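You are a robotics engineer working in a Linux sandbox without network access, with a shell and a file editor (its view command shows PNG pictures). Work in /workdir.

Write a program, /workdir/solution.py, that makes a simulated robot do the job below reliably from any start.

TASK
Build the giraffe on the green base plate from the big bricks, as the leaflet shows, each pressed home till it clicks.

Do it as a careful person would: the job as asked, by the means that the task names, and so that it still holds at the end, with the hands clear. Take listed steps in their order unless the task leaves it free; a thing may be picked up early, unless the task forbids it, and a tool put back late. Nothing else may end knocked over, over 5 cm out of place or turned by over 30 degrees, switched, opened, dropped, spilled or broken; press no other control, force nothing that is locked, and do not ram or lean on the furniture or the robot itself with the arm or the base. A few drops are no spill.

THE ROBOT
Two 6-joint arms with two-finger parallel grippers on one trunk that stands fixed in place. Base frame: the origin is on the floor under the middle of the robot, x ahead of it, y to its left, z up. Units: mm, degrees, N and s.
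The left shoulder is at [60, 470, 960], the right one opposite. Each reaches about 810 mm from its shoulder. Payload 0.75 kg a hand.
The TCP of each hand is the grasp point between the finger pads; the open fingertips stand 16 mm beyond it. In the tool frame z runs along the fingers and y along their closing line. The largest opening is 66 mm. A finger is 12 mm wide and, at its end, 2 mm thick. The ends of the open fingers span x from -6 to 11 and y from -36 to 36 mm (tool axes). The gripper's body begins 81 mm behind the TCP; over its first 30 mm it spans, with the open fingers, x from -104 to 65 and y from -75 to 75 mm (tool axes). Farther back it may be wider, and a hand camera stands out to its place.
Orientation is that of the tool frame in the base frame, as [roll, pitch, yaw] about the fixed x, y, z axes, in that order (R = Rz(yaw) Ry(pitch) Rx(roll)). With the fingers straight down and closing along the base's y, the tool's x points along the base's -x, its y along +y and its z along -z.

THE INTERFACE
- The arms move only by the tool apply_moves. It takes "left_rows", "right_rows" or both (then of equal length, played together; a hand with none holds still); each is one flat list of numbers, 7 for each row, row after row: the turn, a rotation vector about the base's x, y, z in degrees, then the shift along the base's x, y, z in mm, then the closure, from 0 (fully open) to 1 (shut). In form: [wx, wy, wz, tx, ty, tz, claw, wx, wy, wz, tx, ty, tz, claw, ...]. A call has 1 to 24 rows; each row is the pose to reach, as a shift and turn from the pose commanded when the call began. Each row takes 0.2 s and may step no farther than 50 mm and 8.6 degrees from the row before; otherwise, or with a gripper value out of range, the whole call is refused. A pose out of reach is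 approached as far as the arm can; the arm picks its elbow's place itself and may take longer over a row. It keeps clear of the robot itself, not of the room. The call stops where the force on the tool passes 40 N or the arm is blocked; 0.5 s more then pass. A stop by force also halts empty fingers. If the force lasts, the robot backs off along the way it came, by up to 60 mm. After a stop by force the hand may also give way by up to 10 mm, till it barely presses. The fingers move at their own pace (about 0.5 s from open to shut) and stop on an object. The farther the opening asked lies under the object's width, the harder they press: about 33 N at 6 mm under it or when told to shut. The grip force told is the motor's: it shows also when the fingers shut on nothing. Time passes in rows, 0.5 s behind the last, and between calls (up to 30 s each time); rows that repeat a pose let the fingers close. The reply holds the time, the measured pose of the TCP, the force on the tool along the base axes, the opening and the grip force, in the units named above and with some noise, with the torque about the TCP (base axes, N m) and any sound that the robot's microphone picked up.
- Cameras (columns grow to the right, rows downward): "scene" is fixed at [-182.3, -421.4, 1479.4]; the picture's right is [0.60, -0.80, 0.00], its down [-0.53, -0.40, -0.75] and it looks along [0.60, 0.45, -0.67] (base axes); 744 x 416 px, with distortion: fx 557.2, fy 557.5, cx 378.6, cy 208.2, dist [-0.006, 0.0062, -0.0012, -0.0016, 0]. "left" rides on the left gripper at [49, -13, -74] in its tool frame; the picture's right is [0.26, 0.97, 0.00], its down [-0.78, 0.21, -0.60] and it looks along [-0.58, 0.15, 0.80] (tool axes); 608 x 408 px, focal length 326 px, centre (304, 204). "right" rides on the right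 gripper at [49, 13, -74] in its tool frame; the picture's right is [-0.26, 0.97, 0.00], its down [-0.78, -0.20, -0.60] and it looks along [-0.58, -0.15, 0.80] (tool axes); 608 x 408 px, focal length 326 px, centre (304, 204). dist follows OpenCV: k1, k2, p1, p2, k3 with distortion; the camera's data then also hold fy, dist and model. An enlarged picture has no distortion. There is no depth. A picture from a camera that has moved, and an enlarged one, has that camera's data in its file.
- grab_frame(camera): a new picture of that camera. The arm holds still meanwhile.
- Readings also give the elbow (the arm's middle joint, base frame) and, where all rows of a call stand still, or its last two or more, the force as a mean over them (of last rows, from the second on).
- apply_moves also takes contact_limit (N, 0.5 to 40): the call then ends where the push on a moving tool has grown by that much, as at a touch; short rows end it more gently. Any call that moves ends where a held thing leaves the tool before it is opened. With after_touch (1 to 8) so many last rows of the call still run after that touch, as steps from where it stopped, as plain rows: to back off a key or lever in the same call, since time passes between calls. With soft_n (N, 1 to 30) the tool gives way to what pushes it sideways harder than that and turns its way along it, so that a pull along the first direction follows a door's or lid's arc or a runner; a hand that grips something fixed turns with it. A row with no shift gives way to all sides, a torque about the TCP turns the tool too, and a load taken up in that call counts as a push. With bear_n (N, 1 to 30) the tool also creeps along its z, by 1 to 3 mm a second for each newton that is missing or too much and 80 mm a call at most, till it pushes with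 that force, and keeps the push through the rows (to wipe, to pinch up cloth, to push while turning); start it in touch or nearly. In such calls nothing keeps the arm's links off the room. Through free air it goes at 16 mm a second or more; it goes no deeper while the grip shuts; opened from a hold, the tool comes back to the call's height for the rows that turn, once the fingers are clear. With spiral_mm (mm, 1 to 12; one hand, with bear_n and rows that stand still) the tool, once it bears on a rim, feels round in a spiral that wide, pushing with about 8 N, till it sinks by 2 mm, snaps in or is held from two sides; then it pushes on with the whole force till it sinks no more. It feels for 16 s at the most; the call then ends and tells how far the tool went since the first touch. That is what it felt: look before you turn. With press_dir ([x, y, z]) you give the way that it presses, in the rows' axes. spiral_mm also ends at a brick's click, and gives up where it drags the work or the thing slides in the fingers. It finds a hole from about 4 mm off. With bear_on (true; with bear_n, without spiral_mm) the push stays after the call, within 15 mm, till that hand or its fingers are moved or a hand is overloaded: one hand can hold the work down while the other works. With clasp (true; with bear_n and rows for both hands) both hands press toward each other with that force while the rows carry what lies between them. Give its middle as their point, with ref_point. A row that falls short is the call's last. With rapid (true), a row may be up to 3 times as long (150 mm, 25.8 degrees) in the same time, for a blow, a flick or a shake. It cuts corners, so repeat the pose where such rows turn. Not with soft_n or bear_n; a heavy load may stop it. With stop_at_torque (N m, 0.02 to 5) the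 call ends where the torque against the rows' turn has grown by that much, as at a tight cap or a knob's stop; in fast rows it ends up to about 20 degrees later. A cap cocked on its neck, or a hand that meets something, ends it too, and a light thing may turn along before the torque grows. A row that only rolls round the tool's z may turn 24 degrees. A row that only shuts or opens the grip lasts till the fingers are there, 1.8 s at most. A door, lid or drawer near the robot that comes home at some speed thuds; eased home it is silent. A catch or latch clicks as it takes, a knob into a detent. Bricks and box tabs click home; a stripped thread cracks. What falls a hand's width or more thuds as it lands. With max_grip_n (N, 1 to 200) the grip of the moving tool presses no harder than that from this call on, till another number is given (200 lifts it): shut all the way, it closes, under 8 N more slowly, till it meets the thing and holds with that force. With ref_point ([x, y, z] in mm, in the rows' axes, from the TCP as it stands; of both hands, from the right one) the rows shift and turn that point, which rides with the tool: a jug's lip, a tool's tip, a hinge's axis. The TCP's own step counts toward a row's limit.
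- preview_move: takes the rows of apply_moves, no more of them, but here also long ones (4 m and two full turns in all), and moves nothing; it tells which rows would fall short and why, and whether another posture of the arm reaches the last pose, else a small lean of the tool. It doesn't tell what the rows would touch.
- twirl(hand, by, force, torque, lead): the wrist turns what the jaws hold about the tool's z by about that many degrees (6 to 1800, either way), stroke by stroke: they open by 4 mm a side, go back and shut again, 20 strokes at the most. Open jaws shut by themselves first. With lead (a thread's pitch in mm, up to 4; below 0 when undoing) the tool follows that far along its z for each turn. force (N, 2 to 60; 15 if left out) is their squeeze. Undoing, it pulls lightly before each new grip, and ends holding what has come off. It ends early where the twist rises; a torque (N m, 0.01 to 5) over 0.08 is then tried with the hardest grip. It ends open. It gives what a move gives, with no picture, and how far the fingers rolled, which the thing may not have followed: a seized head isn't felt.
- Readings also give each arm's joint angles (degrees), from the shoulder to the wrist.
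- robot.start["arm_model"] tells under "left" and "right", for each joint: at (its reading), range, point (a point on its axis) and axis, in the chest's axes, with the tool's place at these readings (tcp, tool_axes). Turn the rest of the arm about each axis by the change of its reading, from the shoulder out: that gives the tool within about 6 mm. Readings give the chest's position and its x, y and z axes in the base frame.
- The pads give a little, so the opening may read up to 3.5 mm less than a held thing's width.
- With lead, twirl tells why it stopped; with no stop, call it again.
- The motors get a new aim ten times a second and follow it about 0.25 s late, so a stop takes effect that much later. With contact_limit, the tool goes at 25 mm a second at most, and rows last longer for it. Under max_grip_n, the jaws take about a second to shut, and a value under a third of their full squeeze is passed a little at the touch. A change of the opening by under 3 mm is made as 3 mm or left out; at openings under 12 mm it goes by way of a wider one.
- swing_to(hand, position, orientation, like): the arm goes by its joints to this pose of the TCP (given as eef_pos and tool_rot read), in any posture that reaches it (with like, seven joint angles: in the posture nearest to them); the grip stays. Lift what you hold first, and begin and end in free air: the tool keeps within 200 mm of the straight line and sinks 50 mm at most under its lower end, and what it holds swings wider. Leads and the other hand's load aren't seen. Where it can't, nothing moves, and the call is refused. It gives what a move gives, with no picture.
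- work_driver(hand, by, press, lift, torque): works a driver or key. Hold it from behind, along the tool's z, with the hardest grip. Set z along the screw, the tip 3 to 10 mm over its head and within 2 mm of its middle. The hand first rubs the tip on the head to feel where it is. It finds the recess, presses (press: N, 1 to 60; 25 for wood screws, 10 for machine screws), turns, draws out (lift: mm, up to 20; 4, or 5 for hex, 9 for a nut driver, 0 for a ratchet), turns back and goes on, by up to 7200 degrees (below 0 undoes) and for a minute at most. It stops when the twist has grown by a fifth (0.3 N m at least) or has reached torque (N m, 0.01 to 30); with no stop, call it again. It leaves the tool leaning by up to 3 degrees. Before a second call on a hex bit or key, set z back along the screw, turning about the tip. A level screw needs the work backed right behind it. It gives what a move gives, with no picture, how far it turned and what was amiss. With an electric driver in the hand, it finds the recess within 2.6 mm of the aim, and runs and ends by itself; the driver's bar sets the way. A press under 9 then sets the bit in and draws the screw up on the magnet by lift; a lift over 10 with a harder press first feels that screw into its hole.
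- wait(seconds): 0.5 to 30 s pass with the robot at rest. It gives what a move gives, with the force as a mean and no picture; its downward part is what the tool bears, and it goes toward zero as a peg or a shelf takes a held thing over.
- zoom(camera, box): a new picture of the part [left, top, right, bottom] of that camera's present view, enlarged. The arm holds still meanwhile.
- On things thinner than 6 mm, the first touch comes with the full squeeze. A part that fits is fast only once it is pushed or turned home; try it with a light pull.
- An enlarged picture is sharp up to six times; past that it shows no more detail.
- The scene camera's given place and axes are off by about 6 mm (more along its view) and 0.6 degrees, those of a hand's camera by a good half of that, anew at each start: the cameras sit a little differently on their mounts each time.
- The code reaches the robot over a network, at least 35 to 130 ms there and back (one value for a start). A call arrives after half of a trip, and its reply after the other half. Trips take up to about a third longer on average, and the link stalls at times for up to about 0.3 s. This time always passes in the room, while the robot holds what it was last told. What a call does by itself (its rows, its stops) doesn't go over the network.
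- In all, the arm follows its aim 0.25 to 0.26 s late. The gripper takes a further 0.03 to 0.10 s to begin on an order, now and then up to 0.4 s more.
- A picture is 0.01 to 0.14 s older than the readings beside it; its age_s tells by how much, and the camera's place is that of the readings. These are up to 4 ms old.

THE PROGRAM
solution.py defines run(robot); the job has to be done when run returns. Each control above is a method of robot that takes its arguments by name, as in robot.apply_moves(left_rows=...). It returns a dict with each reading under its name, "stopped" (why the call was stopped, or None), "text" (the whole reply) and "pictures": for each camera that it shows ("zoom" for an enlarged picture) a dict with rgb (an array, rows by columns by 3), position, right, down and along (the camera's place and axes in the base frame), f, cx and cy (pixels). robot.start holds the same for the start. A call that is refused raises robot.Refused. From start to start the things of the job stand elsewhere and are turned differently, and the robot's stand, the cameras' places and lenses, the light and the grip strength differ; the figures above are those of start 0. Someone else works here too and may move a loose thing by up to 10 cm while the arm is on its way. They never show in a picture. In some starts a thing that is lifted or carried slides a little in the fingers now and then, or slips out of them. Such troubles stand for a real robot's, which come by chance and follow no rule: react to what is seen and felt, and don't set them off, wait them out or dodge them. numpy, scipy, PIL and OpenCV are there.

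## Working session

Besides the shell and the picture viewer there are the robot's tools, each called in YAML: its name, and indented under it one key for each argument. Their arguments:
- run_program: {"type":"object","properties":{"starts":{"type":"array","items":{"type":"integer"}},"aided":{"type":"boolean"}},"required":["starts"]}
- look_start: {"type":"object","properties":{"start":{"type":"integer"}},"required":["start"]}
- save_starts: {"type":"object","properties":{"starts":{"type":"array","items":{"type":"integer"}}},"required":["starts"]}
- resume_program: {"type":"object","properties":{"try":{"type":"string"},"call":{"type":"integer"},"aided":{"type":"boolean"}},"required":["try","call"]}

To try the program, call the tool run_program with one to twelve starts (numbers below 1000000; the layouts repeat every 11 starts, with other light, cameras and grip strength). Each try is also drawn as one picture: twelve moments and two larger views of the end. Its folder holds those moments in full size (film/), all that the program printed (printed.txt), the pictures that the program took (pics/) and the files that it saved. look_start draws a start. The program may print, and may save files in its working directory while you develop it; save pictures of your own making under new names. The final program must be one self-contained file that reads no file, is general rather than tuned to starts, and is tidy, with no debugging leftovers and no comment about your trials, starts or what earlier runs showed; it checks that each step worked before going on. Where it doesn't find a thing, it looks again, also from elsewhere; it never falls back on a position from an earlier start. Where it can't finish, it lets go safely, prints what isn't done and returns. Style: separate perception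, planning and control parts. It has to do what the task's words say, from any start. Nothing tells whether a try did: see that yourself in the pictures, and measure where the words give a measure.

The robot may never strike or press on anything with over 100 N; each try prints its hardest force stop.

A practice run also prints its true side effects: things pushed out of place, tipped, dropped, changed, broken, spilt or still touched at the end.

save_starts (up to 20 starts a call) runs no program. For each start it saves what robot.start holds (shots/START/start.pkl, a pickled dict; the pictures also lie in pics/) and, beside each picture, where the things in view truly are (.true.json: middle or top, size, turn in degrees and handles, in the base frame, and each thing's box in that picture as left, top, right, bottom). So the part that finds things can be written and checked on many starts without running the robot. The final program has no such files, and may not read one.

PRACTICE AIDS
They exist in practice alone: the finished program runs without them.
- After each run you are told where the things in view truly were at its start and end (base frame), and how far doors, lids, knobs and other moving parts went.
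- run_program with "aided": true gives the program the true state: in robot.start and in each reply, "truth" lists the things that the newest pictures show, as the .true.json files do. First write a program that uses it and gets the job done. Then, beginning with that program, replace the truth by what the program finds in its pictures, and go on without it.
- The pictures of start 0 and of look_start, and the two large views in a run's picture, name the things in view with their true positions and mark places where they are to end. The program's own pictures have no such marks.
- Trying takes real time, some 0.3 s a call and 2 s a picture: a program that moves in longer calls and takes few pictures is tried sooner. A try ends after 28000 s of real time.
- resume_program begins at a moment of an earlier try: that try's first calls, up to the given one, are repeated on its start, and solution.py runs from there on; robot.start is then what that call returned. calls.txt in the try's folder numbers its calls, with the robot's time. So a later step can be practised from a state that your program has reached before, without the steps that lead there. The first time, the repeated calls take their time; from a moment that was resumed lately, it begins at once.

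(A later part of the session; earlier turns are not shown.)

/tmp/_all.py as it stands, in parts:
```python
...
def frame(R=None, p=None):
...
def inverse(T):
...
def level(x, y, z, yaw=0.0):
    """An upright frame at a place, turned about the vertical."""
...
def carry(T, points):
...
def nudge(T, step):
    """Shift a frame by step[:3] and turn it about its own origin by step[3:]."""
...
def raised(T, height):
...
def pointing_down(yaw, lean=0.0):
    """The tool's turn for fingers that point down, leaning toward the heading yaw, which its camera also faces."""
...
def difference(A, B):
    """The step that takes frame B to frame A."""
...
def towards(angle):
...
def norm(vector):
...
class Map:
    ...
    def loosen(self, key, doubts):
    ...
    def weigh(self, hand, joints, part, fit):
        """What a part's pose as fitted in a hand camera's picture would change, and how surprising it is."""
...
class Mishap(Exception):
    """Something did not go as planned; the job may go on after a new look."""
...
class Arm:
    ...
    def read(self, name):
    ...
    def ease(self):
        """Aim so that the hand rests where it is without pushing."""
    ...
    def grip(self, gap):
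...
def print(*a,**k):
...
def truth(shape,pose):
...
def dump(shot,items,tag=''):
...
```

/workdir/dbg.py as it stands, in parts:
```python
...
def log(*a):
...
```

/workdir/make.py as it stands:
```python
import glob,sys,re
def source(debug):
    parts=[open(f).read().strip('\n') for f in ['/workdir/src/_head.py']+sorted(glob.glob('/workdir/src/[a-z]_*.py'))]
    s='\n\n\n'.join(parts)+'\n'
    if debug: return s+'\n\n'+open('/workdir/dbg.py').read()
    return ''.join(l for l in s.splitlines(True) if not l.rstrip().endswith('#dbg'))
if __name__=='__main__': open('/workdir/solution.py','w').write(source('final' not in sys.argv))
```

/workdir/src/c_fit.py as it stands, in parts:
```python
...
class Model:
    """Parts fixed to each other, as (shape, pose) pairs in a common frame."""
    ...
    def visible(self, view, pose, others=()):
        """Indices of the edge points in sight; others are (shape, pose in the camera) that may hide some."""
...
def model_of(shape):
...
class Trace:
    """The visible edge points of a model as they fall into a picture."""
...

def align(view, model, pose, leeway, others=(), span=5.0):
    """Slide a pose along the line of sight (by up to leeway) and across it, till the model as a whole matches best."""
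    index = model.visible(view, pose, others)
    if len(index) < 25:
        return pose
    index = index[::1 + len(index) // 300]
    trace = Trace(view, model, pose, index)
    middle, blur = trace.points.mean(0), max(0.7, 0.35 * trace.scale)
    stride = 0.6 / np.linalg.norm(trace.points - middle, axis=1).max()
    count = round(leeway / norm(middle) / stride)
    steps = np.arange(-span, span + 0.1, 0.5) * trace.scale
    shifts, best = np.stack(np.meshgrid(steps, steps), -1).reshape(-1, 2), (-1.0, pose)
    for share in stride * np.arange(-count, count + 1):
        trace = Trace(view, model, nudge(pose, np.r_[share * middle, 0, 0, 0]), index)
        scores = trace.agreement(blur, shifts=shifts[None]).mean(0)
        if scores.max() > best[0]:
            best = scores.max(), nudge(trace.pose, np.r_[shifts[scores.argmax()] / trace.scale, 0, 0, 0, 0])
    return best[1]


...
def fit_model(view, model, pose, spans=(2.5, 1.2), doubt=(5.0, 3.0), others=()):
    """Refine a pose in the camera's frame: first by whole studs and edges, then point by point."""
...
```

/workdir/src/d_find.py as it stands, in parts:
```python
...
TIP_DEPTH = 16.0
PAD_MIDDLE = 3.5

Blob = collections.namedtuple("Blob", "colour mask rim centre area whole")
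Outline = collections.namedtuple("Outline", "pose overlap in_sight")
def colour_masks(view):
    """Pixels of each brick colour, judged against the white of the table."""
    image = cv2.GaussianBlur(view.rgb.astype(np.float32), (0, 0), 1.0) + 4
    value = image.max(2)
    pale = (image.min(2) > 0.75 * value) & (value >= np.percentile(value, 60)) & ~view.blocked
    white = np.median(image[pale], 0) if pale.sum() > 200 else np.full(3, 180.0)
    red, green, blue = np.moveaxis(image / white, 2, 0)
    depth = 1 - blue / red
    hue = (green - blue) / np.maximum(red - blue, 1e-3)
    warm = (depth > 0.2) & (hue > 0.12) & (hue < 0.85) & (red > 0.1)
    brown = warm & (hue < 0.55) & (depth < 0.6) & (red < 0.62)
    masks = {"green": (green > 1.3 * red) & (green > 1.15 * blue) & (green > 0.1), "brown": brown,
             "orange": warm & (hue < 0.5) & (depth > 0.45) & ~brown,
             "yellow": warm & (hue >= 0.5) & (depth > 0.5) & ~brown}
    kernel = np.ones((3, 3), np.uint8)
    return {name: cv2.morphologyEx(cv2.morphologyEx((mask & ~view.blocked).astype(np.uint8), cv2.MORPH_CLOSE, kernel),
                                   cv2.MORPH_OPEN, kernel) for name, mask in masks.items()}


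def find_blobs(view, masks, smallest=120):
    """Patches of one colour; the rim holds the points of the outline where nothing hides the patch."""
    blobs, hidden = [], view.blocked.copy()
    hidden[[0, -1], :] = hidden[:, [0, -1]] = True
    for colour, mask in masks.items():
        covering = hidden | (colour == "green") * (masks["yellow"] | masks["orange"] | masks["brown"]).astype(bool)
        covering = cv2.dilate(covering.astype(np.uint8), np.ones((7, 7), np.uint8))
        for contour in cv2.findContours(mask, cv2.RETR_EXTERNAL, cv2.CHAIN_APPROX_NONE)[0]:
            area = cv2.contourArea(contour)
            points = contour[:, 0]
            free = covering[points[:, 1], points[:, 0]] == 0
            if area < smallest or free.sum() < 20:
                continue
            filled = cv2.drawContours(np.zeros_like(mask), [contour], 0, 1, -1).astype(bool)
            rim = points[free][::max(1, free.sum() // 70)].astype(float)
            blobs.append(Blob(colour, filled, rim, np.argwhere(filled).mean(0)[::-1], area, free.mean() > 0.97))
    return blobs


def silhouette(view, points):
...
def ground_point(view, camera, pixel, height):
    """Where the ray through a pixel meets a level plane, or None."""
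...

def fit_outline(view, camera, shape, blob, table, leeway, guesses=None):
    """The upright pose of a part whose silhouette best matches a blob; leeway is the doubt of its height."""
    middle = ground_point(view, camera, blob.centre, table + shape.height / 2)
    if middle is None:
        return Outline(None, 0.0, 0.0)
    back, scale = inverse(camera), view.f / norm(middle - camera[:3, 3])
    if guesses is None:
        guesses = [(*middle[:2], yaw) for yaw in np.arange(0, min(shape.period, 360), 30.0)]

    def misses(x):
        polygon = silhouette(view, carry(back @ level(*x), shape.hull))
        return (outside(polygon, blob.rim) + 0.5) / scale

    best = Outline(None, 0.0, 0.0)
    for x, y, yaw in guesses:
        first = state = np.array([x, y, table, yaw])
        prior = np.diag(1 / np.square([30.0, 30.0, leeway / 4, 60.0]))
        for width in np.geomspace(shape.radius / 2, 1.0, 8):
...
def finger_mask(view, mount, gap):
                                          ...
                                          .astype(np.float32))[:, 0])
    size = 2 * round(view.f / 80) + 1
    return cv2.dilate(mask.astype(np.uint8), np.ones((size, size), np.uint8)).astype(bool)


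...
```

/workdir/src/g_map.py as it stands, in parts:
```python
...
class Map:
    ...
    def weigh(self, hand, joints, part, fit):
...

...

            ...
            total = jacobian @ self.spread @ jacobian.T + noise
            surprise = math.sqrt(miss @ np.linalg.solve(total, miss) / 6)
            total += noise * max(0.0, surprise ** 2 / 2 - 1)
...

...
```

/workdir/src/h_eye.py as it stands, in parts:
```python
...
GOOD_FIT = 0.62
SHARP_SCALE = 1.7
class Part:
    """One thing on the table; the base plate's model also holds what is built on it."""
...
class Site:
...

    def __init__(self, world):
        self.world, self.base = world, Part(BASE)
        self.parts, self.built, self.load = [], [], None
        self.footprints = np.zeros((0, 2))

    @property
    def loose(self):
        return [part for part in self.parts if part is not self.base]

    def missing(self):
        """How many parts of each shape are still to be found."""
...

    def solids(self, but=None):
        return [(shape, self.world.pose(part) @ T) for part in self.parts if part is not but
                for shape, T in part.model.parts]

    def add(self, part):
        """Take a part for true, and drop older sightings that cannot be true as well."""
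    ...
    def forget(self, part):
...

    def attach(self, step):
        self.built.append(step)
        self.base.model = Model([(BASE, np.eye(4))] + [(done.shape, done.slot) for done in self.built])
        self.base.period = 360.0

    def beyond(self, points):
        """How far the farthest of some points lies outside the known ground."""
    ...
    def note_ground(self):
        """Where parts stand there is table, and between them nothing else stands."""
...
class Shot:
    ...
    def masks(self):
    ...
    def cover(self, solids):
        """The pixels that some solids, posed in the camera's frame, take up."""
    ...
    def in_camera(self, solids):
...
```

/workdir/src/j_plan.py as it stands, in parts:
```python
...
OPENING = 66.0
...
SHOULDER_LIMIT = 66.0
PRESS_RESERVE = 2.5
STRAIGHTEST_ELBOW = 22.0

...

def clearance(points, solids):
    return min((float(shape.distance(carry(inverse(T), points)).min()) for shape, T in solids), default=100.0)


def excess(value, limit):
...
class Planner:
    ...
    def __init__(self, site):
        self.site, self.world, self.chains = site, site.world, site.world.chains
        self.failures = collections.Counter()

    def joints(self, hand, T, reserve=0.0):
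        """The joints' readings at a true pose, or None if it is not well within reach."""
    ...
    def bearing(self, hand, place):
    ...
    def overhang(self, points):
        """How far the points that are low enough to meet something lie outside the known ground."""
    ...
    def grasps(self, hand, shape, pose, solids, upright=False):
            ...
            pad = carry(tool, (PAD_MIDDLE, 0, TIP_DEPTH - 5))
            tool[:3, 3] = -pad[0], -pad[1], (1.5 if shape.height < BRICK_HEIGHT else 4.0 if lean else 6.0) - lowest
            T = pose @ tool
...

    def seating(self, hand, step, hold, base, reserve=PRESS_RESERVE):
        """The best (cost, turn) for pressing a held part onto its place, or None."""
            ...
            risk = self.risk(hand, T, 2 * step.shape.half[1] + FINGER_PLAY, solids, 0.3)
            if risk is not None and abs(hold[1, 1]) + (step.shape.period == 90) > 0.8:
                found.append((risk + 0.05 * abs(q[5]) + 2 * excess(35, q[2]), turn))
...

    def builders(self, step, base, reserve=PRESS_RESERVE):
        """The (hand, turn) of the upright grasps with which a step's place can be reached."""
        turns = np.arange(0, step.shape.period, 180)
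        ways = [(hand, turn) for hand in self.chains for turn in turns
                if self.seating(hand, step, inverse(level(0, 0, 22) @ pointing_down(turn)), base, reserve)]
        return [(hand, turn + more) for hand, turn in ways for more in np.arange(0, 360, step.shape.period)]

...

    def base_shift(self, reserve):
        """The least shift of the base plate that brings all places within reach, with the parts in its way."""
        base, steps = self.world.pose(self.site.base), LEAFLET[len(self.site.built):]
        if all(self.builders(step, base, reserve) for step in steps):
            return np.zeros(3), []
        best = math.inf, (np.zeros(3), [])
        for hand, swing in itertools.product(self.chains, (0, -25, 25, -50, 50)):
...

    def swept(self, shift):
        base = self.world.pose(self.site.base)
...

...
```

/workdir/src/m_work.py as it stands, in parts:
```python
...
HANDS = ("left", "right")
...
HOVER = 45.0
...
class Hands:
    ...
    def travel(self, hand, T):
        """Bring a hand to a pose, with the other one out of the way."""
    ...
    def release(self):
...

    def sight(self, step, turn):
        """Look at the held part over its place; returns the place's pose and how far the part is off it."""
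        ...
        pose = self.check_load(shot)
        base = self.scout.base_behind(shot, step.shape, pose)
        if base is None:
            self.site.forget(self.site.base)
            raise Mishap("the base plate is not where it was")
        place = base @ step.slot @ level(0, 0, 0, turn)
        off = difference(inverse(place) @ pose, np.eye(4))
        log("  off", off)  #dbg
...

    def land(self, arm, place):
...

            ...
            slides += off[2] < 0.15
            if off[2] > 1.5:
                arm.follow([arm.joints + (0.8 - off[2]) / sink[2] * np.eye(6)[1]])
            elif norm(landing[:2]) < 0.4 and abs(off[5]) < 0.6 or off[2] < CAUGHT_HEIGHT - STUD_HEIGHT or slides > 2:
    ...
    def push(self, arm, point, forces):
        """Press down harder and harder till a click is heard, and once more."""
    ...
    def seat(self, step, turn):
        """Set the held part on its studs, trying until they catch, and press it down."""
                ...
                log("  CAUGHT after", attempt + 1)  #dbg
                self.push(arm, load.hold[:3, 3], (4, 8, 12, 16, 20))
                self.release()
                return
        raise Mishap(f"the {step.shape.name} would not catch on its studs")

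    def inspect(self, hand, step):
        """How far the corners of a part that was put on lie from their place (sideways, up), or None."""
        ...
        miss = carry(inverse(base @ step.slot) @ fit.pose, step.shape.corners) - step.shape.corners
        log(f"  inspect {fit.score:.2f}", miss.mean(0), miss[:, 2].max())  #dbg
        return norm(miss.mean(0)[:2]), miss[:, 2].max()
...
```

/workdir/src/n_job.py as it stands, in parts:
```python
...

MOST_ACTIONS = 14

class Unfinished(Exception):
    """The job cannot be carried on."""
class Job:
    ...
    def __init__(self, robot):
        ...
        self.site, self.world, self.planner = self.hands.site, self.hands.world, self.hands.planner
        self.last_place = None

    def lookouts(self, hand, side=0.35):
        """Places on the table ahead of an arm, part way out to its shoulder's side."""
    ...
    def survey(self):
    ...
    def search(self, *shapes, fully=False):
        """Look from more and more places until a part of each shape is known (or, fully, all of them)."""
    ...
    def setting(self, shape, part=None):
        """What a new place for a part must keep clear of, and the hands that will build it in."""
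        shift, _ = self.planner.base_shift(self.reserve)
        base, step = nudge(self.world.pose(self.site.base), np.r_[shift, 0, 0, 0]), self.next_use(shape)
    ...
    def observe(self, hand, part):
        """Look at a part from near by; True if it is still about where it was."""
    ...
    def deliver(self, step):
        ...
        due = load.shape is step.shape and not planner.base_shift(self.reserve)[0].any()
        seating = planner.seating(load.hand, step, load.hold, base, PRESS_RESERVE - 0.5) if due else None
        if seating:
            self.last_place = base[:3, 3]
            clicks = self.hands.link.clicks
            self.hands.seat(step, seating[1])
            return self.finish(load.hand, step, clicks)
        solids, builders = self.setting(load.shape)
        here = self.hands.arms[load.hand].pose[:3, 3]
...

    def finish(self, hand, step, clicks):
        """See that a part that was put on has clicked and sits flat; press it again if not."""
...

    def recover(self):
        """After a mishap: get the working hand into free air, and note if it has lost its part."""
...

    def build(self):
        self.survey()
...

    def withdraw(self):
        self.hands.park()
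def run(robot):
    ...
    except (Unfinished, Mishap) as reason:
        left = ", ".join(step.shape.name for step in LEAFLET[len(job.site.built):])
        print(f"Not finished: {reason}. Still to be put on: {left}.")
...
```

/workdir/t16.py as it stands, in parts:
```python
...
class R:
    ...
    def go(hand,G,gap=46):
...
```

```bash
cd /workdir && tail -1 runs/017_start1/out.txt runs/017_start4/out.txt runs/016_start1/out.txt 2>/dev/null | cat; for r in 016_start1 017_start1 017_start4; do tail -n1 runs/$r/out.txt; done; cat > src/i_scout.py <<'EOF'
# ---------------------------------------------------------------- perception: finding and measuring parts

class Scout:
    """Keeps the site's map true to what the hand cameras show."""

    def __init__(self, site):
        self.site, self.world, self.trial = site, site.world, Part(RUMP)

    def look(self, eye, points=None):
        """A picture in which whatever the hand holds is blocked out."""
        shot, load = eye.shot(points), self.site.load
        if load and load.hand == shot.hand:
            held = shot.cover([(load.shape, inverse(self.world.mount(shot.hand)) @ load.hold)])
            shot.view.blocked |= grown(held, shot.view.f / 45)
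        return shot

    def closer(self, eye, shot, points):
        """The same view, enlarged about some points of the base frame unless they are large enough already."""
        points = carry(inverse(shot.camera), points)
        return self.look(eye, points) if shot.view.f / points[:, 2].mean() < SHARP_SCALE else shot

    def sweep(self, eye, near=None):
        """Enter the parts in sight (or only those near a place), forget those that are gone; returns those seen."""
        shot, site, world = self.look(eye), self.site, self.world
        world.loosen(shot.hand, JOINT_DRIFT)

        def matters(place):
            return place is not None and self.is_telling(shot, place) and (near is None or norm(place[:2] - near[:2]) < 70)

        seen = [part for part in site.parts if matters(world.pose(part)[:3, 3]) and self.track(eye, shot, part)]
        explained = shot.cover(shot.in_camera([solid for part in seen for solid in site.solids_of(part)]))
        for blob in sorted(find_blobs(shot.view, shot.masks), key=lambda b: (b.colour != "green", b.colour == "brown", -b.area)):
            place = ground_point(shot.view, shot.camera, blob.centre, world.table + BRICK_HEIGHT / 2)
            if matters(place) and explained[blob.mask].mean() < 0.5:
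                seen.append(self.examine(eye, shot, blob))
        for part in site.parts:
            if part not in seen and self.is_gone(shot, part):
                log("gone", part.shape.name, world.pose(part)[:2, 3])  #dbg
                site.forget(part)
        return seen

    def is_telling(self, shot, place):
        """Beyond the known ground only steep views count, since the leaflet's drawings look like bricks seen aslant."""
        ray = place - shot.camera[:3, 3]
        return -ray[2] > norm(ray[:2]) * (0.6 if self.site.beyond(place[None]) < 15 else 1.0)

    def free_pixels(self, shot, part):
        """Where a known part would show in a picture, and what share of it that is."""
        pose = inverse(shot.camera) @ self.world.pose(part)
        points = carry(pose, part.shape.hull)
        free = shot.cover([(part.shape, pose)]) & ~shot.view.blocked & ~shot.cover(shot.in_camera(self.site.solids(but=part)))
        return free, free.sum() / max(1.0, cv2.contourArea(silhouette(shot.view, points).astype(np.float32)))

    def is_gone(self, shot, part):
        free, share = self.free_pixels(shot, part)
        return share > 0.5 and shot.masks["bare"][free].mean() > 0.6

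    def neighbours(self, shot, place, but=None):
        return shot.in_camera([(shape, T) for shape, T in self.site.solids(but) if norm(T[:2, 3] - place[:2]) < 130])

    def track(self, eye, shot, part):
        """Measure a known part about where it was; False if it does not show there."""
        world, pose = self.world, self.world.pose(part)
        if self.free_pixels(shot, part)[1] < 0.6:
            return False
        close = self.closer(eye, shot, np.vstack([carry(T, shape.hull) for shape, T in self.site.solids_of(part)]))
        others, guess = self.neighbours(shot, pose[:3, 3], part), inverse(shot.camera) @ pose
        guess = align(close.view, part.model, guess, 0.02 * guess[2, 3] + world.table_doubt, others)
        fit = fit_model(close.view, part.model, guess, others=others)
        dump(close, [(part.model, fit.pose, others)])  #dbg
        found = (fit.score > GOOD_FIT + 0.08 and not self.is_offset(close, part, fit.pose, others)
                 and world.observe(shot.hand, shot.joints, part, fit, 2.5))
        log("  tracked", part.shape.name, found, round(fit.score, 2), round(getattr(world, "surprise", 0), 1), world.mean[world.slots[part]], truth(part.shape, world.pose(part)))  #dbg
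        if found:
            self.site.add(part)
        return found

    def outlines(self, shot, blob):
        """The shapes that a patch may show, each with its outline."""
        leeway = 8 + 2 * self.world.table_doubt
        found = [(shape, fit_outline(shot.view, shot.camera, shape, blob, self.world.table, leeway))
                 for shape in SHAPES if shape.colour == blob.colour]
        if not found or max(found, key=lambda entry: entry[1].overlap)[1].in_sight < 0.87:
            return []
        return [(shape, outline) for shape, outline in found if outline.overlap > 0.5]

    def match(self, shot, shape, outline, others):
        """Fit a shape's model, starting from its outline; returns the fit with a merit that allows for its height."""
        site, world, camera = self.site, self.world, shot.camera
        model, pose = site.base.model if shape is BASE else model_of(shape), outline.pose
        ray = carry(pose, (0, 0, shape.height / 2)) - camera[:3, 3]
        if shape is not BASE:
            pose = nudge(pose, np.r_[ray * (world.table - pose[2, 3]) / ray[2], 0, 0, 0])
        leeway = 6.0 if shape is BASE else 0.04 * norm(ray) + 1.5 * world.table_doubt
        fits = []
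        for turn in (0, 90, 180, 270) if shape.sloped else (0, 180) if len(model.parts) > 1 else (0,):
            guess = pose @ level(0, 0, 0, turn)
            fit = fit_model(shot.view, model, align(shot.view, model, inverse(camera) @ guess, leeway, others), others=others)
            unturned = len(model.parts) > 1 and guess[:, 0] @ world.pose(site.base)[:, 0] > 0
            fits.append((fit.score + 0.03 * unturned, fit))
        merit, fit = max(fits, key=lambda entry: entry[0])
        if fit.score < GOOD_FIT:
            return -math.inf, fit
        world.put(self.trial, camera @ fit.pose)
        surprise = world.weigh(shot.hand, shot.joints, self.trial, fit)[0]
        return merit + 0.3 * outline.overlap - 0.04 * surprise ** 2, fit

    def examine(self, eye, shot, blob):
        """Find out which part a patch shows and enter it in the map; None unless one shape clearly fits best."""
        outlines = self.outlines(shot, blob)
        if not outlines:
            return None
        close = self.closer(eye, shot, np.vstack([carry(outline.pose, shape.hull) for shape, outline in outlines]))
        place = outlines[0][1].pose[:3, 3]
        others = [(shape, T) for shape, T in self.neighbours(shot, place, self.site.base if blob.colour == "green" else None)
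                  if norm((shot.camera @ T)[:2, 3] - place[:2]) > 26]
        found = sorted(((*self.match(close, shape, outline, others), shape) for shape, outline in outlines),
                       key=lambda entry: -entry[0])
        log("examine", blob.colour, place[:2].round(), [(s.name[-8:], round(f.score, 2), round(float(m), 2)) for m, f, s in found])  #dbg
        merit, fit, shape = found[0]
        part = self.site.base if shape is BASE else Part(shape)
        dump(close, [(part.model, fit.pose, others)])  #dbg
        if merit < 0.8 or len(found) > 1 and found[1][0] > merit - 0.05 or self.is_offset(close, part, fit.pose, others):
            return None
        pose = shot.camera @ fit.pose
        part = next((known for known in self.site.loose
                     if known.shape is shape and norm(self.world.pose(known)[:2, 3] - pose[:2, 3]) < 26), part)
        self.world.put(part, pose)
        self.world.observe(shot.hand, shot.joints, part, fit, math.inf)
        log("  entered", shape.name, round(self.world.surprise, 1), self.world.mean[self.world.slots[part]], truth(shape, pose))  #dbg
        self.site.add(part)
        return part

    def is_offset(self, shot, part, pose, others):
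        """Whether a fit is off by whole rows of studs: some are missing, or green lies outside the base plate."""
        model = part.model
        trace = Trace(shot.view, model, pose, model.visible(shot.view, pose, others))
        groups, agreement = model.groups[trace.index], trace.agreement(0.2 * trace.scale)[:, 0]
        studs = [agreement[groups == group].mean() for group in np.unique(groups[model.on_stud[trace.index]])
                 if (groups == group).sum() >= 26]
        own = shot.cover([(part.shape, pose)])
        stray = (shot.masks["green"] & grown(own, 12 * trace.scale) & ~grown(own, 2 * trace.scale)).sum()
        log("  offset?", len(studs), np.sort(studs)[:3], round(stray / (PITCH * trace.scale) ** 2, 2))  #dbg
        return (np.sum(np.array(studs) < 0.3) > 1 + len(studs) / 20
                or part.shape is BASE and stray > 0.5 * (PITCH * trace.scale) ** 2)

    def in_hand(self, shot, load):
        """Measure how a part lies in the fingers; returns its pose in the camera's frame, or None."""
        mount = self.world.mount(load.hand)
        best = fit_model(shot.view, model_of(load.shape), inverse(mount) @ load.hold, (3.0, 1.5), (3.0, 3.0))
        for x, z, turn in itertools.product((0, -6, 6), (0, 6), (0, -10, 10)):
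            if best.score > GOOD_FIT + 0.12:
                break
            guess = nudge(load.hold, np.array([x, 0, z, 0, turn, 0]))
            fit = fit_model(shot.view, model_of(load.shape), inverse(mount) @ guess, (4.0, 2.0), (5.0, 6.0))
            best = max(best, fit, key=lambda fit: fit.score)
        if best.score < GOOD_FIT - 0.07:
            dump(shot, [], "hand")  #dbg
            return None
        log(f"  in hand {best.score:.2f}", (mount @ best.pose)[:3, 3], "moved", difference(mount @ best.pose, load.hold))  #dbg
        load.hold = mount @ best.pose
        return best.pose

    def base_behind(self, shot, others=()):
        """Measure the base plate from near by, about where it was; others may hide some of it."""
        base, world = self.site.base, self.world
        guess = align(shot.view, base.model, inverse(shot.camera) @ world.pose(base), 0.0, others)
        fit = fit_model(shot.view, base.model, guess, others=others)
        dump(shot, [(model_of(s), T, ()) for s, T in others] + [(base.model, fit.pose, others)])  #dbg
        if fit.score < GOOD_FIT or self.is_offset(shot, base, fit.pose, others):
            log("  base fit", fit.score)  #dbg
            return None
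        world.loosen(base, [2.0, 2.0, 1.5])
        world.loosen(shot.hand, JOINT_DRIFT)
        world.observe(shot.hand, shot.joints, base, fit, 6.0)
        log(f"  base {fit.score:.2f} s {world.surprise:.1f}", world.mean[world.slots[base]])  #dbg
        return fit.pose

    def last_built(self, shot, base):
        """How far the highest corner of the part put on last stands over its place; None if it is not there."""
        step, earlier = self.site.built[-1], self.site.base.model.parts[:-1]
        fit = fit_model(shot.view, model_of(step.shape), base @ step.slot, (3.0, 1.5), (3.0, 3.0),
                        [(shape, base @ T) for shape, T in earlier if T[2, 3] == step.slot[2, 3]])
        if fit.score < GOOD_FIT - 0.12:
            return None
        under = fit_model(shot.view, Model(earlier), base, (1.2,), others=[(step.shape, fit.pose)])
        place = (under.pose if under.score > GOOD_FIT else base) @ step.slot
        miss = carry(inverse(place) @ fit.pose, step.shape.corners) - step.shape.corners
        log(f"  inspect {fit.score:.2f}", miss.mean(0), round(miss[:, 2].max(), 2))  #dbg
        return miss[:, 2].max() if norm(miss.mean(0)[:2]) < 2.0 else None
EOF
python - <<'EOF'
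def sub(f,a,b,n=1):
    s=open('/workdir/src/'+f).read(); assert s.count(a)>=1,(f,a); open('/workdir/src/'+f,'w').write(s.replace(a,b))
sub('c_fit.py','others=(), span=5.0)','others=(), span=7.5)')
sub('c_fit.py','steps = np.arange(-span, span + 0.1, 0.5) * trace.scale','steps = np.arange(-span, span + 0.1, 0.625) * trace.scale')
sub('d_find.py','''"yellow": warm & (hue >= 0.5) & (depth > 0.5) & ~brown}''','''"yellow": warm & (hue >= 0.5) & (depth > 0.5) & ~brown,
             "bare": (np.abs(depth) < 0.12) & (np.abs(1 - green / red) < 0.1) & (red > 0.4)}''')
sub('d_find.py','''    return {name: cv2.morphologyEx(cv2.morphologyEx((mask & ~view.blocked).astype(np.uint8), cv2.MORPH_CLOSE, kernel),
                                   cv2.MORPH_OPEN, kernel) for name, mask in masks.items()}
''','''    return {name: cv2.morphologyEx(cv2.morphologyEx((mask & ~view.blocked).astype(np.uint8), cv2.MORPH_CLOSE, kernel),
                                   cv2.MORPH_OPEN, kernel).astype(bool) for name, mask in masks.items()}


def grown(mask, pixels):
    return cv2.dilate(mask.astype(np.uint8), np.ones((2 * round(pixels) + 1,) * 2, np.uint8)).astype(bool)
''')
sub('d_find.py','Pixels of each brick colour, judged','Pixels of each brick colour and of the bare table, judged')
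sub('d_find.py','''    for colour, mask in masks.items():
        covering = hidden | (colour == "green") * (masks["yellow"] | masks["orange"] | masks["brown"]).astype(bool)
        covering = cv2.dilate(covering.astype(np.uint8), np.ones((7, 7), np.uint8))
''','''    for colour in dict.fromkeys(shape.colour for shape in SHAPES):
        mask = masks[colour].astype(np.uint8)
        covering = grown(hidden | (colour == "green") * (masks["yellow"] | masks["orange"] | masks["brown"]), 3)
''')
sub('d_find.py','free = covering[points[:, 1], points[:, 0]] == 0','free = ~covering[points[:, 1], points[:, 0]]')
sub('d_find.py',', area, free.mean() > 0.97))',', area))')
sub('d_find.py','"colour mask rim centre area whole"','"colour mask rim centre area"')
sub('d_find.py','def fit_outline(view, camera, shape, blob, table, leeway, guesses=None):','def fit_outline(view, camera, shape, blob, table, leeway):')
sub('d_find.py','''    if guesses is None:
        guesses = [(*middle[:2], yaw) for yaw in np.arange(0, min(shape.period, 360), 30.0)]
''','')
sub('d_find.py','''    for x, y, yaw in guesses:
        first = state = np.array([x, y, table, yaw])''','''    for yaw in np.arange(0, shape.period, 30.0):
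        first = state = np.array([*middle[:2], table, yaw])''')
sub('d_find.py','''    size = 2 * round(view.f / 80) + 1
    return cv2.dilate(mask.astype(np.uint8), np.ones((size, size), np.uint8)).astype(bool)''','''    return grown(mask, view.f / 80)''')
sub('h_eye.py','''    def solids(self, but=None):
        return [(shape, self.world.pose(part) @ T) for part in self.parts if part is not but
                for shape, T in part.model.parts]
''','''    def solids_of(self, part):
        return [(shape, self.world.pose(part) @ T) for shape, T in part.model.parts]

    def solids(self, but=None):
        return [solid for part in self.parts if part is not but for solid in self.solids_of(part)]
''')
sub('h_eye.py','''    def attach(self, step):
        self.built.append(step)
        self.base.model = Model([(BASE, np.eye(4))] + [(done.shape, done.slot) for done in self.built])
        self.base.period = 360.0
''','''    def set_built(self, count):
        self.built = LEAFLET[:count]
        self.base.model = Model([(BASE, np.eye(4))] + [(done.shape, done.slot) for done in self.built])
        self.base.period = 360.0 if count else BASE.period
''')
sub('h_eye.py','self.parts, self.built, self.load = [], [], None','self.parts, self.built, self.load = [], (), None')
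sub('j_plan.py','4.0 if lean else 6.0) - lowest','4.0 if lean else GRIP_HEIGHT) - lowest')
sub('j_plan.py','PRESS_RESERVE = 2.5\n','GRIP_HEIGHT = 8.0\n')
sub('j_plan.py','def seating(self, hand, step, hold, base, reserve=PRESS_RESERVE):','def seating(self, hand, step, hold, base, reserve=0.0):')
sub('j_plan.py','''    def builders(self, step, base, reserve=PRESS_RESERVE):
        """The (hand, turn) of the upright grasps with which a step's place can be reached."""
        turns = np.arange(0, step.shape.period, 180)
        ways = [(hand, turn) for hand in self.chains for turn in turns
                if self.seating(hand, step, inverse(level(0, 0, 22) @ pointing_down(turn)), base, reserve)]
''','''    def builders(self, step, base, reserve=1.8):
        """The (hand, turn) of the upright grasps with which a step's place can be reached."""
        turns = np.arange(0, step.shape.period, 180)
        ways = [(hand, turn) for hand in self.chains for turn in turns
                if self.seating(hand, step, inverse(upright_tool(step.shape, turn)), base, reserve)]
''')
sub('j_plan.py','''def clearance(points''','''def upright_tool(shape, turn=0.0):
    """The tool's pose in a part's frame when it holds the part from straight above."""
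    return level(0, 0, TIP_DEPTH + (GRIP_HEIGHT if shape.height == BRICK_HEIGHT else 1.5)) @ pointing_down(turn)


def clearance(points''')
sub('j_plan.py','''            if risk is not None and abs(hold[1, 1]) + (step.shape.period == 90) > 0.8:''','''            if risk is not None and (step.shape.period == 90 or abs(hold[1, 1]) > 0.8):''')
sub('j_plan.py','''    def base_shift(self, reserve):
        """The least shift of the base plate that brings all places within reach, with the parts in its way."""
        base, steps = self.world.pose(self.site.base), LEAFLET[len(self.site.built):]
        if all(self.builders(step, base, reserve) for step in steps):
            return np.zeros(3), []
''','''    def stance(self, step, hand, tool):
        """A hand and its pose over a step's place, as near as can be to the hand and the tool's pose given."""
        place = self.world.pose(self.site.base) @ step.slot
        poses = [(other, place @ upright_tool(step.shape, turn)) for other in self.chains for turn in (0, 90, 180, 270)]
        poses = [(other, T) for other, T in poses if self.joints(other, T) is not None
                 and self.joints(other, raised(T, 28)) is not None and (step.shape.period == 90 or abs(T[:3, 0] @ place[:3, 0]) > 0.9)]
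        return min(poses, key=lambda entry: 200 * (entry[0] != hand) + norm(difference(entry[1], tool)[3:]), default=None)

    def base_shift(self):
        """The least shift of the base plate that brings all places within reach, with the parts in its way."""
        base, steps = self.world.pose(self.site.base), LEAFLET[len(self.site.built):]
        if all(self.builders(step, base, 1.8 if self.site.built else 4.0) for step in steps):
            return np.zeros(3), []
        if self.shift_plan and norm(difference(base, self.shift_plan[0])) < 5:
            return self.shift_plan[1], self.in_way(self.shift_plan[1])
''')
s=open('/workdir/src/j_plan.py').read()
a=s.index("        best = math.inf, (np.zeros(3), [])"); b=s.index("    def swept(")
s=s[:a]+'''        best = math.inf, np.zeros(3)
        for hand, swing in itertools.product(self.chains, (0, -25, 25, -50, 50)):
            for length in np.arange(8, min(best[0], 260), 8):
                shift = -length * towards(self.bearing(hand, base[:3, 3]) + swing)
                goal = frame(base[:3, :3], base[:3, 3] + shift)
                if all(self.builders(step, goal, 5.5) for step in steps):
                    cost = length + 25 * len(self.in_way(shift)) + 3 * excess(self.overhang(carry(goal, BASE.foot)), 25)
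                    best = min(best, (cost, shift), key=lambda entry: entry[0])
                    break
        self.shift_plan = base, best[1]
        return best[1], self.in_way(best[1])

    def in_way(self, shift):
        return [part for part in self.site.loose
                if clearance(carry(self.world.pose(part), part.shape.foot) + [0, 0, 2], self.swept(shift)) < 7]

'''+s[b:]
s=s.replace("self.failures = collections.Counter()","self.failures, self.shift_plan = collections.Counter(), None")
open('/workdir/src/j_plan.py','w').write(s)

sub('m_work.py','''        base = self.scout.base_behind(shot, step.shape, pose)
        if base is None:
            self.site.forget(self.site.base)
            raise Mishap("the base plate is not where it was")
        place = base @ step.slot @ level(0, 0, 0, turn)
''','''        place = self.find_base(shot, [(step.shape, pose)]) @ step.slot @ level(0, 0, 0, turn)
''')
sub('m_work.py','''    def sight(self, step, turn):''','''    def find_base(self, shot, others=()):
        pose = self.scout.base_behind(shot, others)
        if pose is None:
            self.site.forget(self.site.base)
            raise Mishap("the base plate is not where it was")
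        return pose

    def sight(self, step, turn):''')
sub('m_work.py','''                self.push(arm, load.hold[:3, 3], (4, 8, 12, 16, 20))
                self.release()
                return
''','''                return self.push(arm, load.hold[:3, 3], (4, 8, 12, 16, 20))
''')
sub('m_work.py','''            if off[2] > 1.5:
                arm.follow''','''            if off[2] > 1.5 and norm(landing[:2]) < 1.2:
                arm.follow''')
s=open('/workdir/src/m_work.py').read()
a=s.index("    def inspect(self"); 
s=s[:a]+'''    def inspect(self, hand, T):
        """Look at the part put on last from over a pose; how far it stands over its place, or None if it is not there."""
        arm = self.arms[hand]
        if self.busy != hand or norm(difference(raised(T, HOVER), arm.pose)) > 15:
            self.travel(hand, raised(T, HOVER))
        shot = self.eyes[hand].shot()
        return self.scout.last_built(shot, self.find_base(shot))

    def thumb(self, hand, T, step):
        """Press a part home from above with the shut fingertips, the tool turned as at a pose."""
        arm, clicks = self.arms[hand], self.link.clicks
        tip = np.array([PAD_MIDDLE, 0, TIP_DEPTH])
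        arm.grip(0)
        for spot in step.spots:
            touch = frame(T[:3, :3], carry(self.world.pose(self.site.base) @ step.slot, spot)) @ level(*-tip)
            arm.go(raised(touch, 16))
            arm.go(raised(touch, 7), pace=4)
            arm.go(raised(touch, 1), pace=3, free=False)
            log("  THUMB", difference(arm.pose, touch))  #dbg
            self.push(arm, tip, (8, 16, 22, 27) + (31,) * (self.link.clicks == clicks))
            arm.ease()
            arm.go(raised(touch, 16))
        arm.go(raised(T, HOVER))
        arm.grip(OPENING)
'''
open('/workdir/src/m_work.py','w').write(s)

sub('n_job.py','self.planner.base_shift(self.reserve)','self.planner.base_shift()')
sub('n_job.py','planner.base_shift(self.reserve)','planner.base_shift()')
sub('n_job.py','''    @property
    def reserve(self):
        return PRESS_RESERVE + (0.0 if self.site.built else 1.2)

''','')
sub('n_job.py',', base, PRESS_RESERVE - 0.5) if due',', base) if due')
sub('n_job.py','''            clicks = self.hands.link.clicks
            self.hands.seat(step, seating[1])
            return self.finish(load.hand, step, clicks)
''','''            self.clicks, self.pressed = self.hands.link.clicks, 0
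            self.hands.seat(step, seating[1])
            self.site.set_built(len(self.site.built) + 1)
            return self.hands.release()
''')
s=open('/workdir/src/n_job.py').read()
a=s.index("    def finish(self"); b=s.index("    def recover(")
s=s[:a]+'''    def settle(self, step):
        """See that a part that was put on has clicked and sits flat; press it again if not."""
        hand = self.hands.busy or HANDS[0]
        stance = self.planner.stance(step, hand, self.hands.arms[hand].pose)
        if stance is None:
            raise Unfinished("the base plate is out of reach")
        rise, clicked = self.hands.inspect(*stance), self.hands.link.clicks > self.clicks
        if rise is None:
            self.site.set_built(self.done)
            raise Mishap(f"the {step.shape.name} is not on its place")
        if rise < 1.3 and (clicked or self.pressed >= 3):
            log("BUILT", step.shape.name, self.hands.link.clicks - self.clicks)  #dbg
            self.done += 1
        elif self.pressed >= 4:
            raise Unfinished(f"the {step.shape.name} does not go home")
        else:
            self.pressed += 1
            self.hands.thumb(*stance, step)

'''+s[b:]
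a=s.index("    def build(self"); b=s.index("    def withdraw(")
s=s[:a]+'''    def act(self, step):
        site = self.site
        action = self.deliver if site.load else self.settle if len(site.built) > self.done else self.fetch
        for shape in [BASE] + [step.shape] * (action == self.fetch):
            if not self.search(shape):
                raise Unfinished(f"the {shape.name} was not found")
        if site.base in site.parts:
            site.note_ground()
            action(step)

    def build(self):
        self.survey()
        for number, step in enumerate(LEAFLET):
            for _ in range(MOST_ACTIONS):
                try:
                    self.act(step)
                except Mishap as mishap:
                    print(f"Step {number + 1}: {mishap}; trying again.")
                    self.recover()
                if self.done > number:
                    break
            else:
                raise Unfinished(f"the {step.shape.name} could not be put on")

'''+s[b:]
s=s.replace("        self.last_place = None\n","        self.last_place = None\n        self.done = self.clicks = self.pressed = 0\n",1)
s=s.replace("LEAFLET[len(job.site.built):]","LEAFLET[job.done:]").replace("MOST_ACTIONS = 14","MOST_ACTIONS = 20")
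open('/workdir/src/n_job.py','w').write(s)
EOF
python make.py; python -m pyflakes solution.py 2>&1 | head; grep -n "PRESS_RESERVE\|\.attach\|\.whole" src/* t16.py
```

```text
[1106] real time 1253 cpu 102
[655] real time 815 cpu 41
[200] real time 246 cpu 17
python3.13: No module named pyflakes
t16.py:52:    job.observe=lambda h,p:True; job.finish=lambda h,s,c:site.attach(s); job.survey=lambda:None
```

```bash
cd /workdir && python -c "
import ast,builtins,sys
src=open('solution.py').read(); t=ast.parse(src)
defs=set(dir(builtins))
for n in ast.walk(t):
    if isinstance(n,(ast.FunctionDef,ast.ClassDef)): defs.add(n.name)
    elif isinstance(n,ast.Name) and isinstance(n.ctx,ast.Store): defs.add(n.id)
    elif isinstance(n,ast.arg): defs.add(n.arg)
    elif isinstance(n,ast.alias): defs.add((n.asname or n.name).split('.')[0])
    elif isinstance(n,ast.ExceptHandler) and n.name: defs.add(n.name)
print({n.id for n in ast.walk(t) if isinstance(n,ast.Name) and n.id not in defs})
"
```

```text
set()
```

run_program:
  starts: [4,5,8,2]
  aided: true

```text
start 4: the program ran to its end; ended at 310 s after 252 calls; force stops 0; side effects: none; picture: runs/019_start4/film.png
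truly, at the start (base frame, mm): green base plate middle [440.0, 115.0, 735.0], turned -80.0 degrees; brown two-by-two brick middle [513.0, 343.0, 742.0], turned -114.0 degrees; brown two-by-two brick middle [318.0, 51.0, 742.0], turned -109.0 degrees; yellow two-by-two brick middle [546.0, -9.0, 742.0], turned 79.0 degrees; yellow two-by-two brick middle [376.0, 232.0, 742.0], turned -72.0 degrees; yellow two-by-six brick middle [562.0, 235.0, 742.0], turned 103.0 degrees; orange two-by-two sloped brick middle [446.0, -46.0, 742.0], turned -72.0 degrees; orange two-by-two brick middle [490.0, 219.0, 742.0], turned -99.0 degrees; yellow two-by-two brick middle [509.0, -107.0, 742.0], turned 83.0 degrees; orange two-by-two brick middle [558.0, 57.0, 742.0], turned 109.0 degrees; yellow two-by-three brick middle [287.0, 151.0, 742.0], turned 4.0 degrees; brown two-by-two building plate middle [288.0, 290.0, 735.0], turned 103.0 degrees; electric cross screwdriver middle [418.0, 489.0, 889.0], turned 0.0 degrees; way bar (green end pushed in: it drives in; red: o middle [418.0, 484.0, 838.0], slid to 5.0 (shut -5.0, open 5.0); cross screwdriver middle [501.0, 490.0, 831.0], turned 0.0 degrees; electric cross screwdriver shaft middle [417.0, 490.0, 785.0], turned to -0.0 degrees (shut 0.0, open 360.0)
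truly, at the end (base frame, mm): green base plate middle [443.0, 114.0, 735.0], turned -80.0 degrees; brown two-by-two brick middle [438.0, 146.0, 748.0], turned -80.0 degrees; brown two-by-two brick middle [448.0, 83.0, 748.0], turned 100.0 degrees; yellow two-by-two brick middle [546.0, -9.0, 742.0], turned 79.0 degrees; yellow two-by-two brick middle [438.0, 146.0, 767.0], turned -170.0 degrees; yellow two-by-six brick middle [562.0, 235.0, 742.0], turned 103.0 degrees; orange two-by-two sloped brick middle [446.0, -46.0, 742.0], turned -72.0 degrees; orange two-by-two brick middle [490.0, 219.0, 742.0], turned -99.0 degrees; yellow two-by-two brick middle [509.0, -107.0, 742.0], turned 83.0 degrees; orange two-by-two brick middle [558.0, 57.0, 742.0], turned 109.0 degrees; yellow two-by-three brick middle [287.0, 151.0, 742.0], turned 4.0 degrees; brown two-by-two building plate middle [288.0, 290.0, 735.0], turned 103.0 degrees; electric cross screwdriver middle [418.0, 489.0, 889.0], turned 0.0 degrees; cross screwdriver middle [501.0, 490.0, 831.0], turned 0.0 degrees; tool block middle [460.0, 490.0, 765.0], turned 0.0 degrees; fittings block middle [470.0, 585.0, 742.0], turned -90.0 degrees
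truly, parts that move: way bar (green end pushed in: it drives in; red: o slides from -5 (shut) to 5 (open) mm: 5 at the start, 5 to 5 on the way, 5 at the end; electric cross screwdriver shaft turns from 0 (shut) to 360 (open) degrees: -0 at the start, -0 to -0 on the way, -0 at the end
Not finished: the yellow 2x2 brick does not go home. Still to be put on: yellow 2x2 brick, yellow 2x2 brick, yellow 2x6 brick, orange sloped brick, orange 2x2 brick, yellow 2x2 brick, orange 2x2 brick, yellow 2x3 brick, brown 2x2 plate.

start 5: the program ran to its end; ended at 337 s after 277 calls; force stops 0; side effects: none; picture: runs/019_start5/film.png
truly, at the start (base frame, mm): green base plate middle [520.0, -41.0, 735.0], turned -43.0 degrees; brown two-by-two brick middle [531.0, 232.0, 742.0], turned -52.0 degrees; brown two-by-two brick middle [385.0, -59.0, 742.0], turned -57.0 degrees; yellow two-by-two brick middle [560.0, -156.0, 742.0], turned 98.0 degrees; yellow two-by-two brick middle [498.0, 97.0, 742.0], turned -59.0 degrees; yellow two-by-six brick middle [576.0, 128.0, 742.0], turned 96.0 degrees; orange two-by-two sloped brick middle [502.0, -174.0, 742.0], turned -97.0 degrees; orange two-by-two brick middle [355.0, 7.0, 742.0], turned -53.0 degrees; yellow two-by-two brick middle [559.0, -248.0, 742.0], turned 87.0 degrees; orange two-by-two brick middle [444.0, -161.0, 742.0], turned 82.0 degrees; yellow two-by-three brick middle [360.0, -199.0, 742.0], turned 78.0 degrees; brown two-by-two building plate middle [435.0, 172.0, 735.0], turned 111.0 degrees; electric cross screwdriver middle [468.0, 339.0, 889.0], turned 0.0 degrees; way bar (green end pushed in: it drives in; red: o middle [468.0, 334.0, 838.0], slid to 5.0 (shut -5.0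, open 5.0); electric cross screwdriver shaft middle [468.0, 340.0, 785.0], turned to -0.0 degrees (shut 0.0, open 360.0); cross screwdriver middle [551.0, 340.0, 831.0], turned 0.0 degrees
truly, at the end (base frame, mm): green base plate middle [434.0, -48.0, 735.0], turned -44.0 degrees; brown two-by-two brick middle [411.0, -25.0, 748.0], turned 135.0 degrees; brown two-by-two brick middle [457.0, -70.0, 748.0], turned -44.0 degrees; yellow two-by-two brick middle [560.0, -156.0, 742.0], turned 98.0 degrees; yellow two-by-two brick middle [498.0, 97.0, 742.0], turned -59.0 degrees; yellow two-by-six brick middle [576.0, 128.0, 742.0], turned 96.0 degrees; orange two-by-two sloped brick middle [502.0, -174.0, 742.0], turned -97.0 degrees; orange two-by-two brick middle [355.0, 7.0, 742.0], turned -53.0 degrees; yellow two-by-two brick middle [457.0, -70.0, 767.0], turned 46.0 degrees; orange two-by-two brick middle [444.0, -161.0, 742.0], turned 82.0 degrees; yellow two-by-three brick middle [360.0, -199.0, 742.0], turned 78.0 degrees; brown two-by-two building plate middle [435.0, 172.0, 735.0], turned 111.0 degrees; electric cross screwdriver middle [468.0, 339.0, 889.0], turned 0.0 degrees; way bar (green end pushed in: it drives in; red: o middle [468.0, 334.0, 838.0], slid to 5.0 (shut -5.0, open 5.0); cross screwdriver middle [551.0, 340.0, 831.0], turned 0.0 degrees; electric cross screwdriver shaft middle [468.0, 340.0, 785.0], turned to -0.0 degrees (shut 0.0, open 360.0)
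truly, parts that move: way bar (green end pushed in: it drives in; red: o slides from -5 (shut) to 5 (open) mm: 5 at the start, 5 to 5 on the way, 5 at the end; electric cross screwdriver shaft turns from 0 (shut) to 360 (open) degrees: -0 at the start, -0 to -0 on the way, -0 at the end
Not finished: the yellow 2x2 brick does not go home. Still to be put on: yellow 2x2 brick, yellow 2x2 brick, yellow 2x6 brick, orange sloped brick, orange 2x2 brick, yellow 2x2 brick, orange 2x2 brick, yellow 2x3 brick, brown 2x2 plate.

start 8: the program ran to its end; ended at 726 s after 575 calls; force stops 0; side effects: none; picture: runs/019_start8/film.png
truly, at the start (base frame, mm): green base plate middle [450.0, 157.0, 735.0], turned -30.0 degrees; brown two-by-two brick middle [453.0, 394.0, 742.0], turned -88.0 degrees; brown two-by-two brick middle [371.0, 46.0, 742.0], turned -101.0 degrees; yellow two-by-two brick middle [622.0, 70.0, 742.0], turned 70.0 degrees; yellow two-by-two brick middle [452.0, 287.0, 742.0], turned -90.0 degrees; yellow two-by-six brick middle [538.0, 341.0, 742.0], turned 56.0 degrees; orange two-by-two sloped brick middle [579.0, 126.0, 742.0], turned -96.0 degrees; orange two-by-two brick middle [332.0, 268.0, 742.0], turned -66.0 degrees; yellow two-by-two brick middle [522.0, -58.0, 742.0], turned 72.0 degrees; orange two-by-two brick middle [458.0, -99.0, 742.0], turned 81.0 degrees; yellow two-by-three brick middle [641.0, -46.0, 742.0], turned 162.0 degrees; brown two-by-two building plate middle [376.0, 397.0, 735.0], turned 105.0 degrees; electric cross screwdriver middle [418.0, 489.0, 889.0], turned 0.0 degrees; way bar (green end pushed in: it drives in; red: o middle [418.0, 484.0, 838.0], slid to 5.0 (shut -5.0,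 open 5.0); cross screwdriver middle [501.0, 490.0, 831.0], turned 0.0 degrees; electric cross screwdriver shaft middle [418.0, 490.0, 785.0], turned to -0.0 degrees (shut 0.0, open 360.0)
truly, at the end (base frame, mm): green base plate middle [444.0, 160.0, 735.0], turned -30.0 degrees; brown two-by-two brick middle [417.0, 176.0, 748.0], turned -30.0 degrees; brown two-by-two brick middle [472.0, 144.0, 748.0], turned -120.0 degrees; yellow two-by-two brick middle [472.0, 144.0, 767.0], turned -30.0 degrees; yellow two-by-six brick middle [444.0, 160.0, 787.0], turned 150.0 degrees; orange two-by-two brick middle [472.0, 144.0, 806.0], turned -120.0 degrees; yellow two-by-two brick middle [472.0, 144.0, 825.0], turned -30.0 degrees; orange two-by-two brick middle [472.0, 144.0, 844.0], turned -30.0 degrees; yellow two-by-three brick middle [479.0, 140.0, 863.0], turned 150.0 degrees; brown two-by-two building plate middle [472.0, 144.0, 876.0], turned 150.0 degrees; electric cross screwdriver middle [418.0, 489.0, 889.0], turned 0.0 degrees; way bar (green end pushed in: it drives in; red: o middle [418.0, 484.0, 838.0], slid to 5.0 (shut -5.0, open 5.0); cross screwdriver middle [501.0, 490.0, 831.0], turned 0.0 degrees; tool block middle [460.0, 490.0, 765.0], turned 0.0 degrees; fittings block middle [470.0, 585.0, 742.0], turned -90.0 degrees; pivot pin middle [545.0, 585.0, 754.0], turned -90.0 degrees
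truly, parts that move: way bar (green end pushed in: it drives in; red: o slides from -5 (shut) to 5 (open) mm: 5 at the start, 5 to 5 on the way, 5 at the end; electric cross screwdriver shaft turns from 0 (shut) to 360 (open) degrees: -0 at the start, -0 to -0 on the way, -0 at the end
The giraffe is built.

start 2: the program ran to its end; ended at 382 s after 307 calls; force stops 0; side effects: none; picture: runs/019_start2/film.png
truly, at the start (base frame, mm): green base plate middle [406.0, 101.0, 735.0], turned 126.0 degrees; brown two-by-two brick middle [453.0, 344.0, 742.0], turned -89.0 degrees; brown two-by-two brick middle [387.0, -23.0, 742.0], turned -51.0 degrees; yellow two-by-two brick middle [556.0, -47.0, 742.0], turned 111.0 degrees; yellow two-by-two brick middle [563.0, 134.0, 742.0], turned -88.0 degrees; yellow two-by-six brick middle [547.0, 280.0, 742.0], turned 118.0 degrees; orange two-by-two sloped brick middle [408.0, -85.0, 742.0], turned -82.0 degrees; orange two-by-two brick middle [366.0, 246.0, 742.0], turned -70.0 degrees; yellow two-by-two brick middle [572.0, -114.0, 742.0], turned 66.0 degrees; orange two-by-two brick middle [424.0, -138.0, 742.0], turned 75.0 degrees; yellow two-by-three brick middle [533.0, 17.0, 742.0], turned 45.0 degrees; brown two-by-two building plate middle [459.0, 242.0, 735.0], turned 119.0 degrees; electric cross screwdriver middle [418.0, 439.0, 889.0], turned 0.0 degrees; way bar (green end pushed in: it drives in; red: o middle [418.0, 434.0, 838.0], slid to 5.0 (shut -5.0, open 5.0); cross screwdriver middle [501.0, 440.0, 831.0], turned 0.0 degrees; electric cross screwdriver shaft middle [418.0, 440.0, 785.0], turned to -0.0 degrees (shut 0.0, open 360.0)
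truly, at the end (base frame, mm): green base plate middle [404.0, 104.0, 735.0], turned 126.0 degrees; brown two-by-two brick middle [422.0, 78.0, 748.0], turned -144.0 degrees; brown two-by-two brick middle [385.0, 130.0, 748.0], turned -144.0 degrees; yellow two-by-two brick middle [556.0, -47.0, 742.0], turned 111.0 degrees; yellow two-by-two brick middle [385.0, 130.0, 767.0], turned 36.0 degrees; yellow two-by-six brick middle [547.0, 280.0, 742.0], turned 118.0 degrees; orange two-by-two sloped brick middle [408.0, -85.0, 742.0], turned -82.0 degrees; yellow two-by-two brick middle [572.0, -114.0, 742.0], turned 66.0 degrees; orange two-by-two brick middle [424.0, -138.0, 742.0], turned 75.0 degrees; yellow two-by-three brick middle [533.0, 17.0, 742.0], turned 45.0 degrees; brown two-by-two building plate middle [459.0, 242.0, 735.0], turned 119.0 degrees; electric cross screwdriver middle [418.0, 439.0, 889.0], turned 0.0 degrees
truly, parts that move: way bar (green end pushed in: it drives in; red: o slides from -5 (shut) to 5 (open) mm: 5 at the start, 5 to 5 on the way, 5 at the end; electric cross screwdriver shaft turns from 0 (shut) to 360 (open) degrees: -0 at the start, -0 to -0 on the way, -0 at the end
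Not finished: the yellow 2x2 brick does not go home. Still to be put on: yellow 2x2 brick, yellow 2x2 brick, yellow 2x6 brick, orange sloped brick, orange 2x2 brick, yellow 2x2 brick, orange 2x2 brick, yellow 2x3 brick, brown 2x2 plate.
```

```bash
cd /workdir; for r in runs/019*; do tail -n1 $r/out.txt; done
```

```text
[307] real time 342 cpu 21
[252] real time 289 cpu 17
[277] real time 316 cpu 32
[575] real time 691 cpu 33
```

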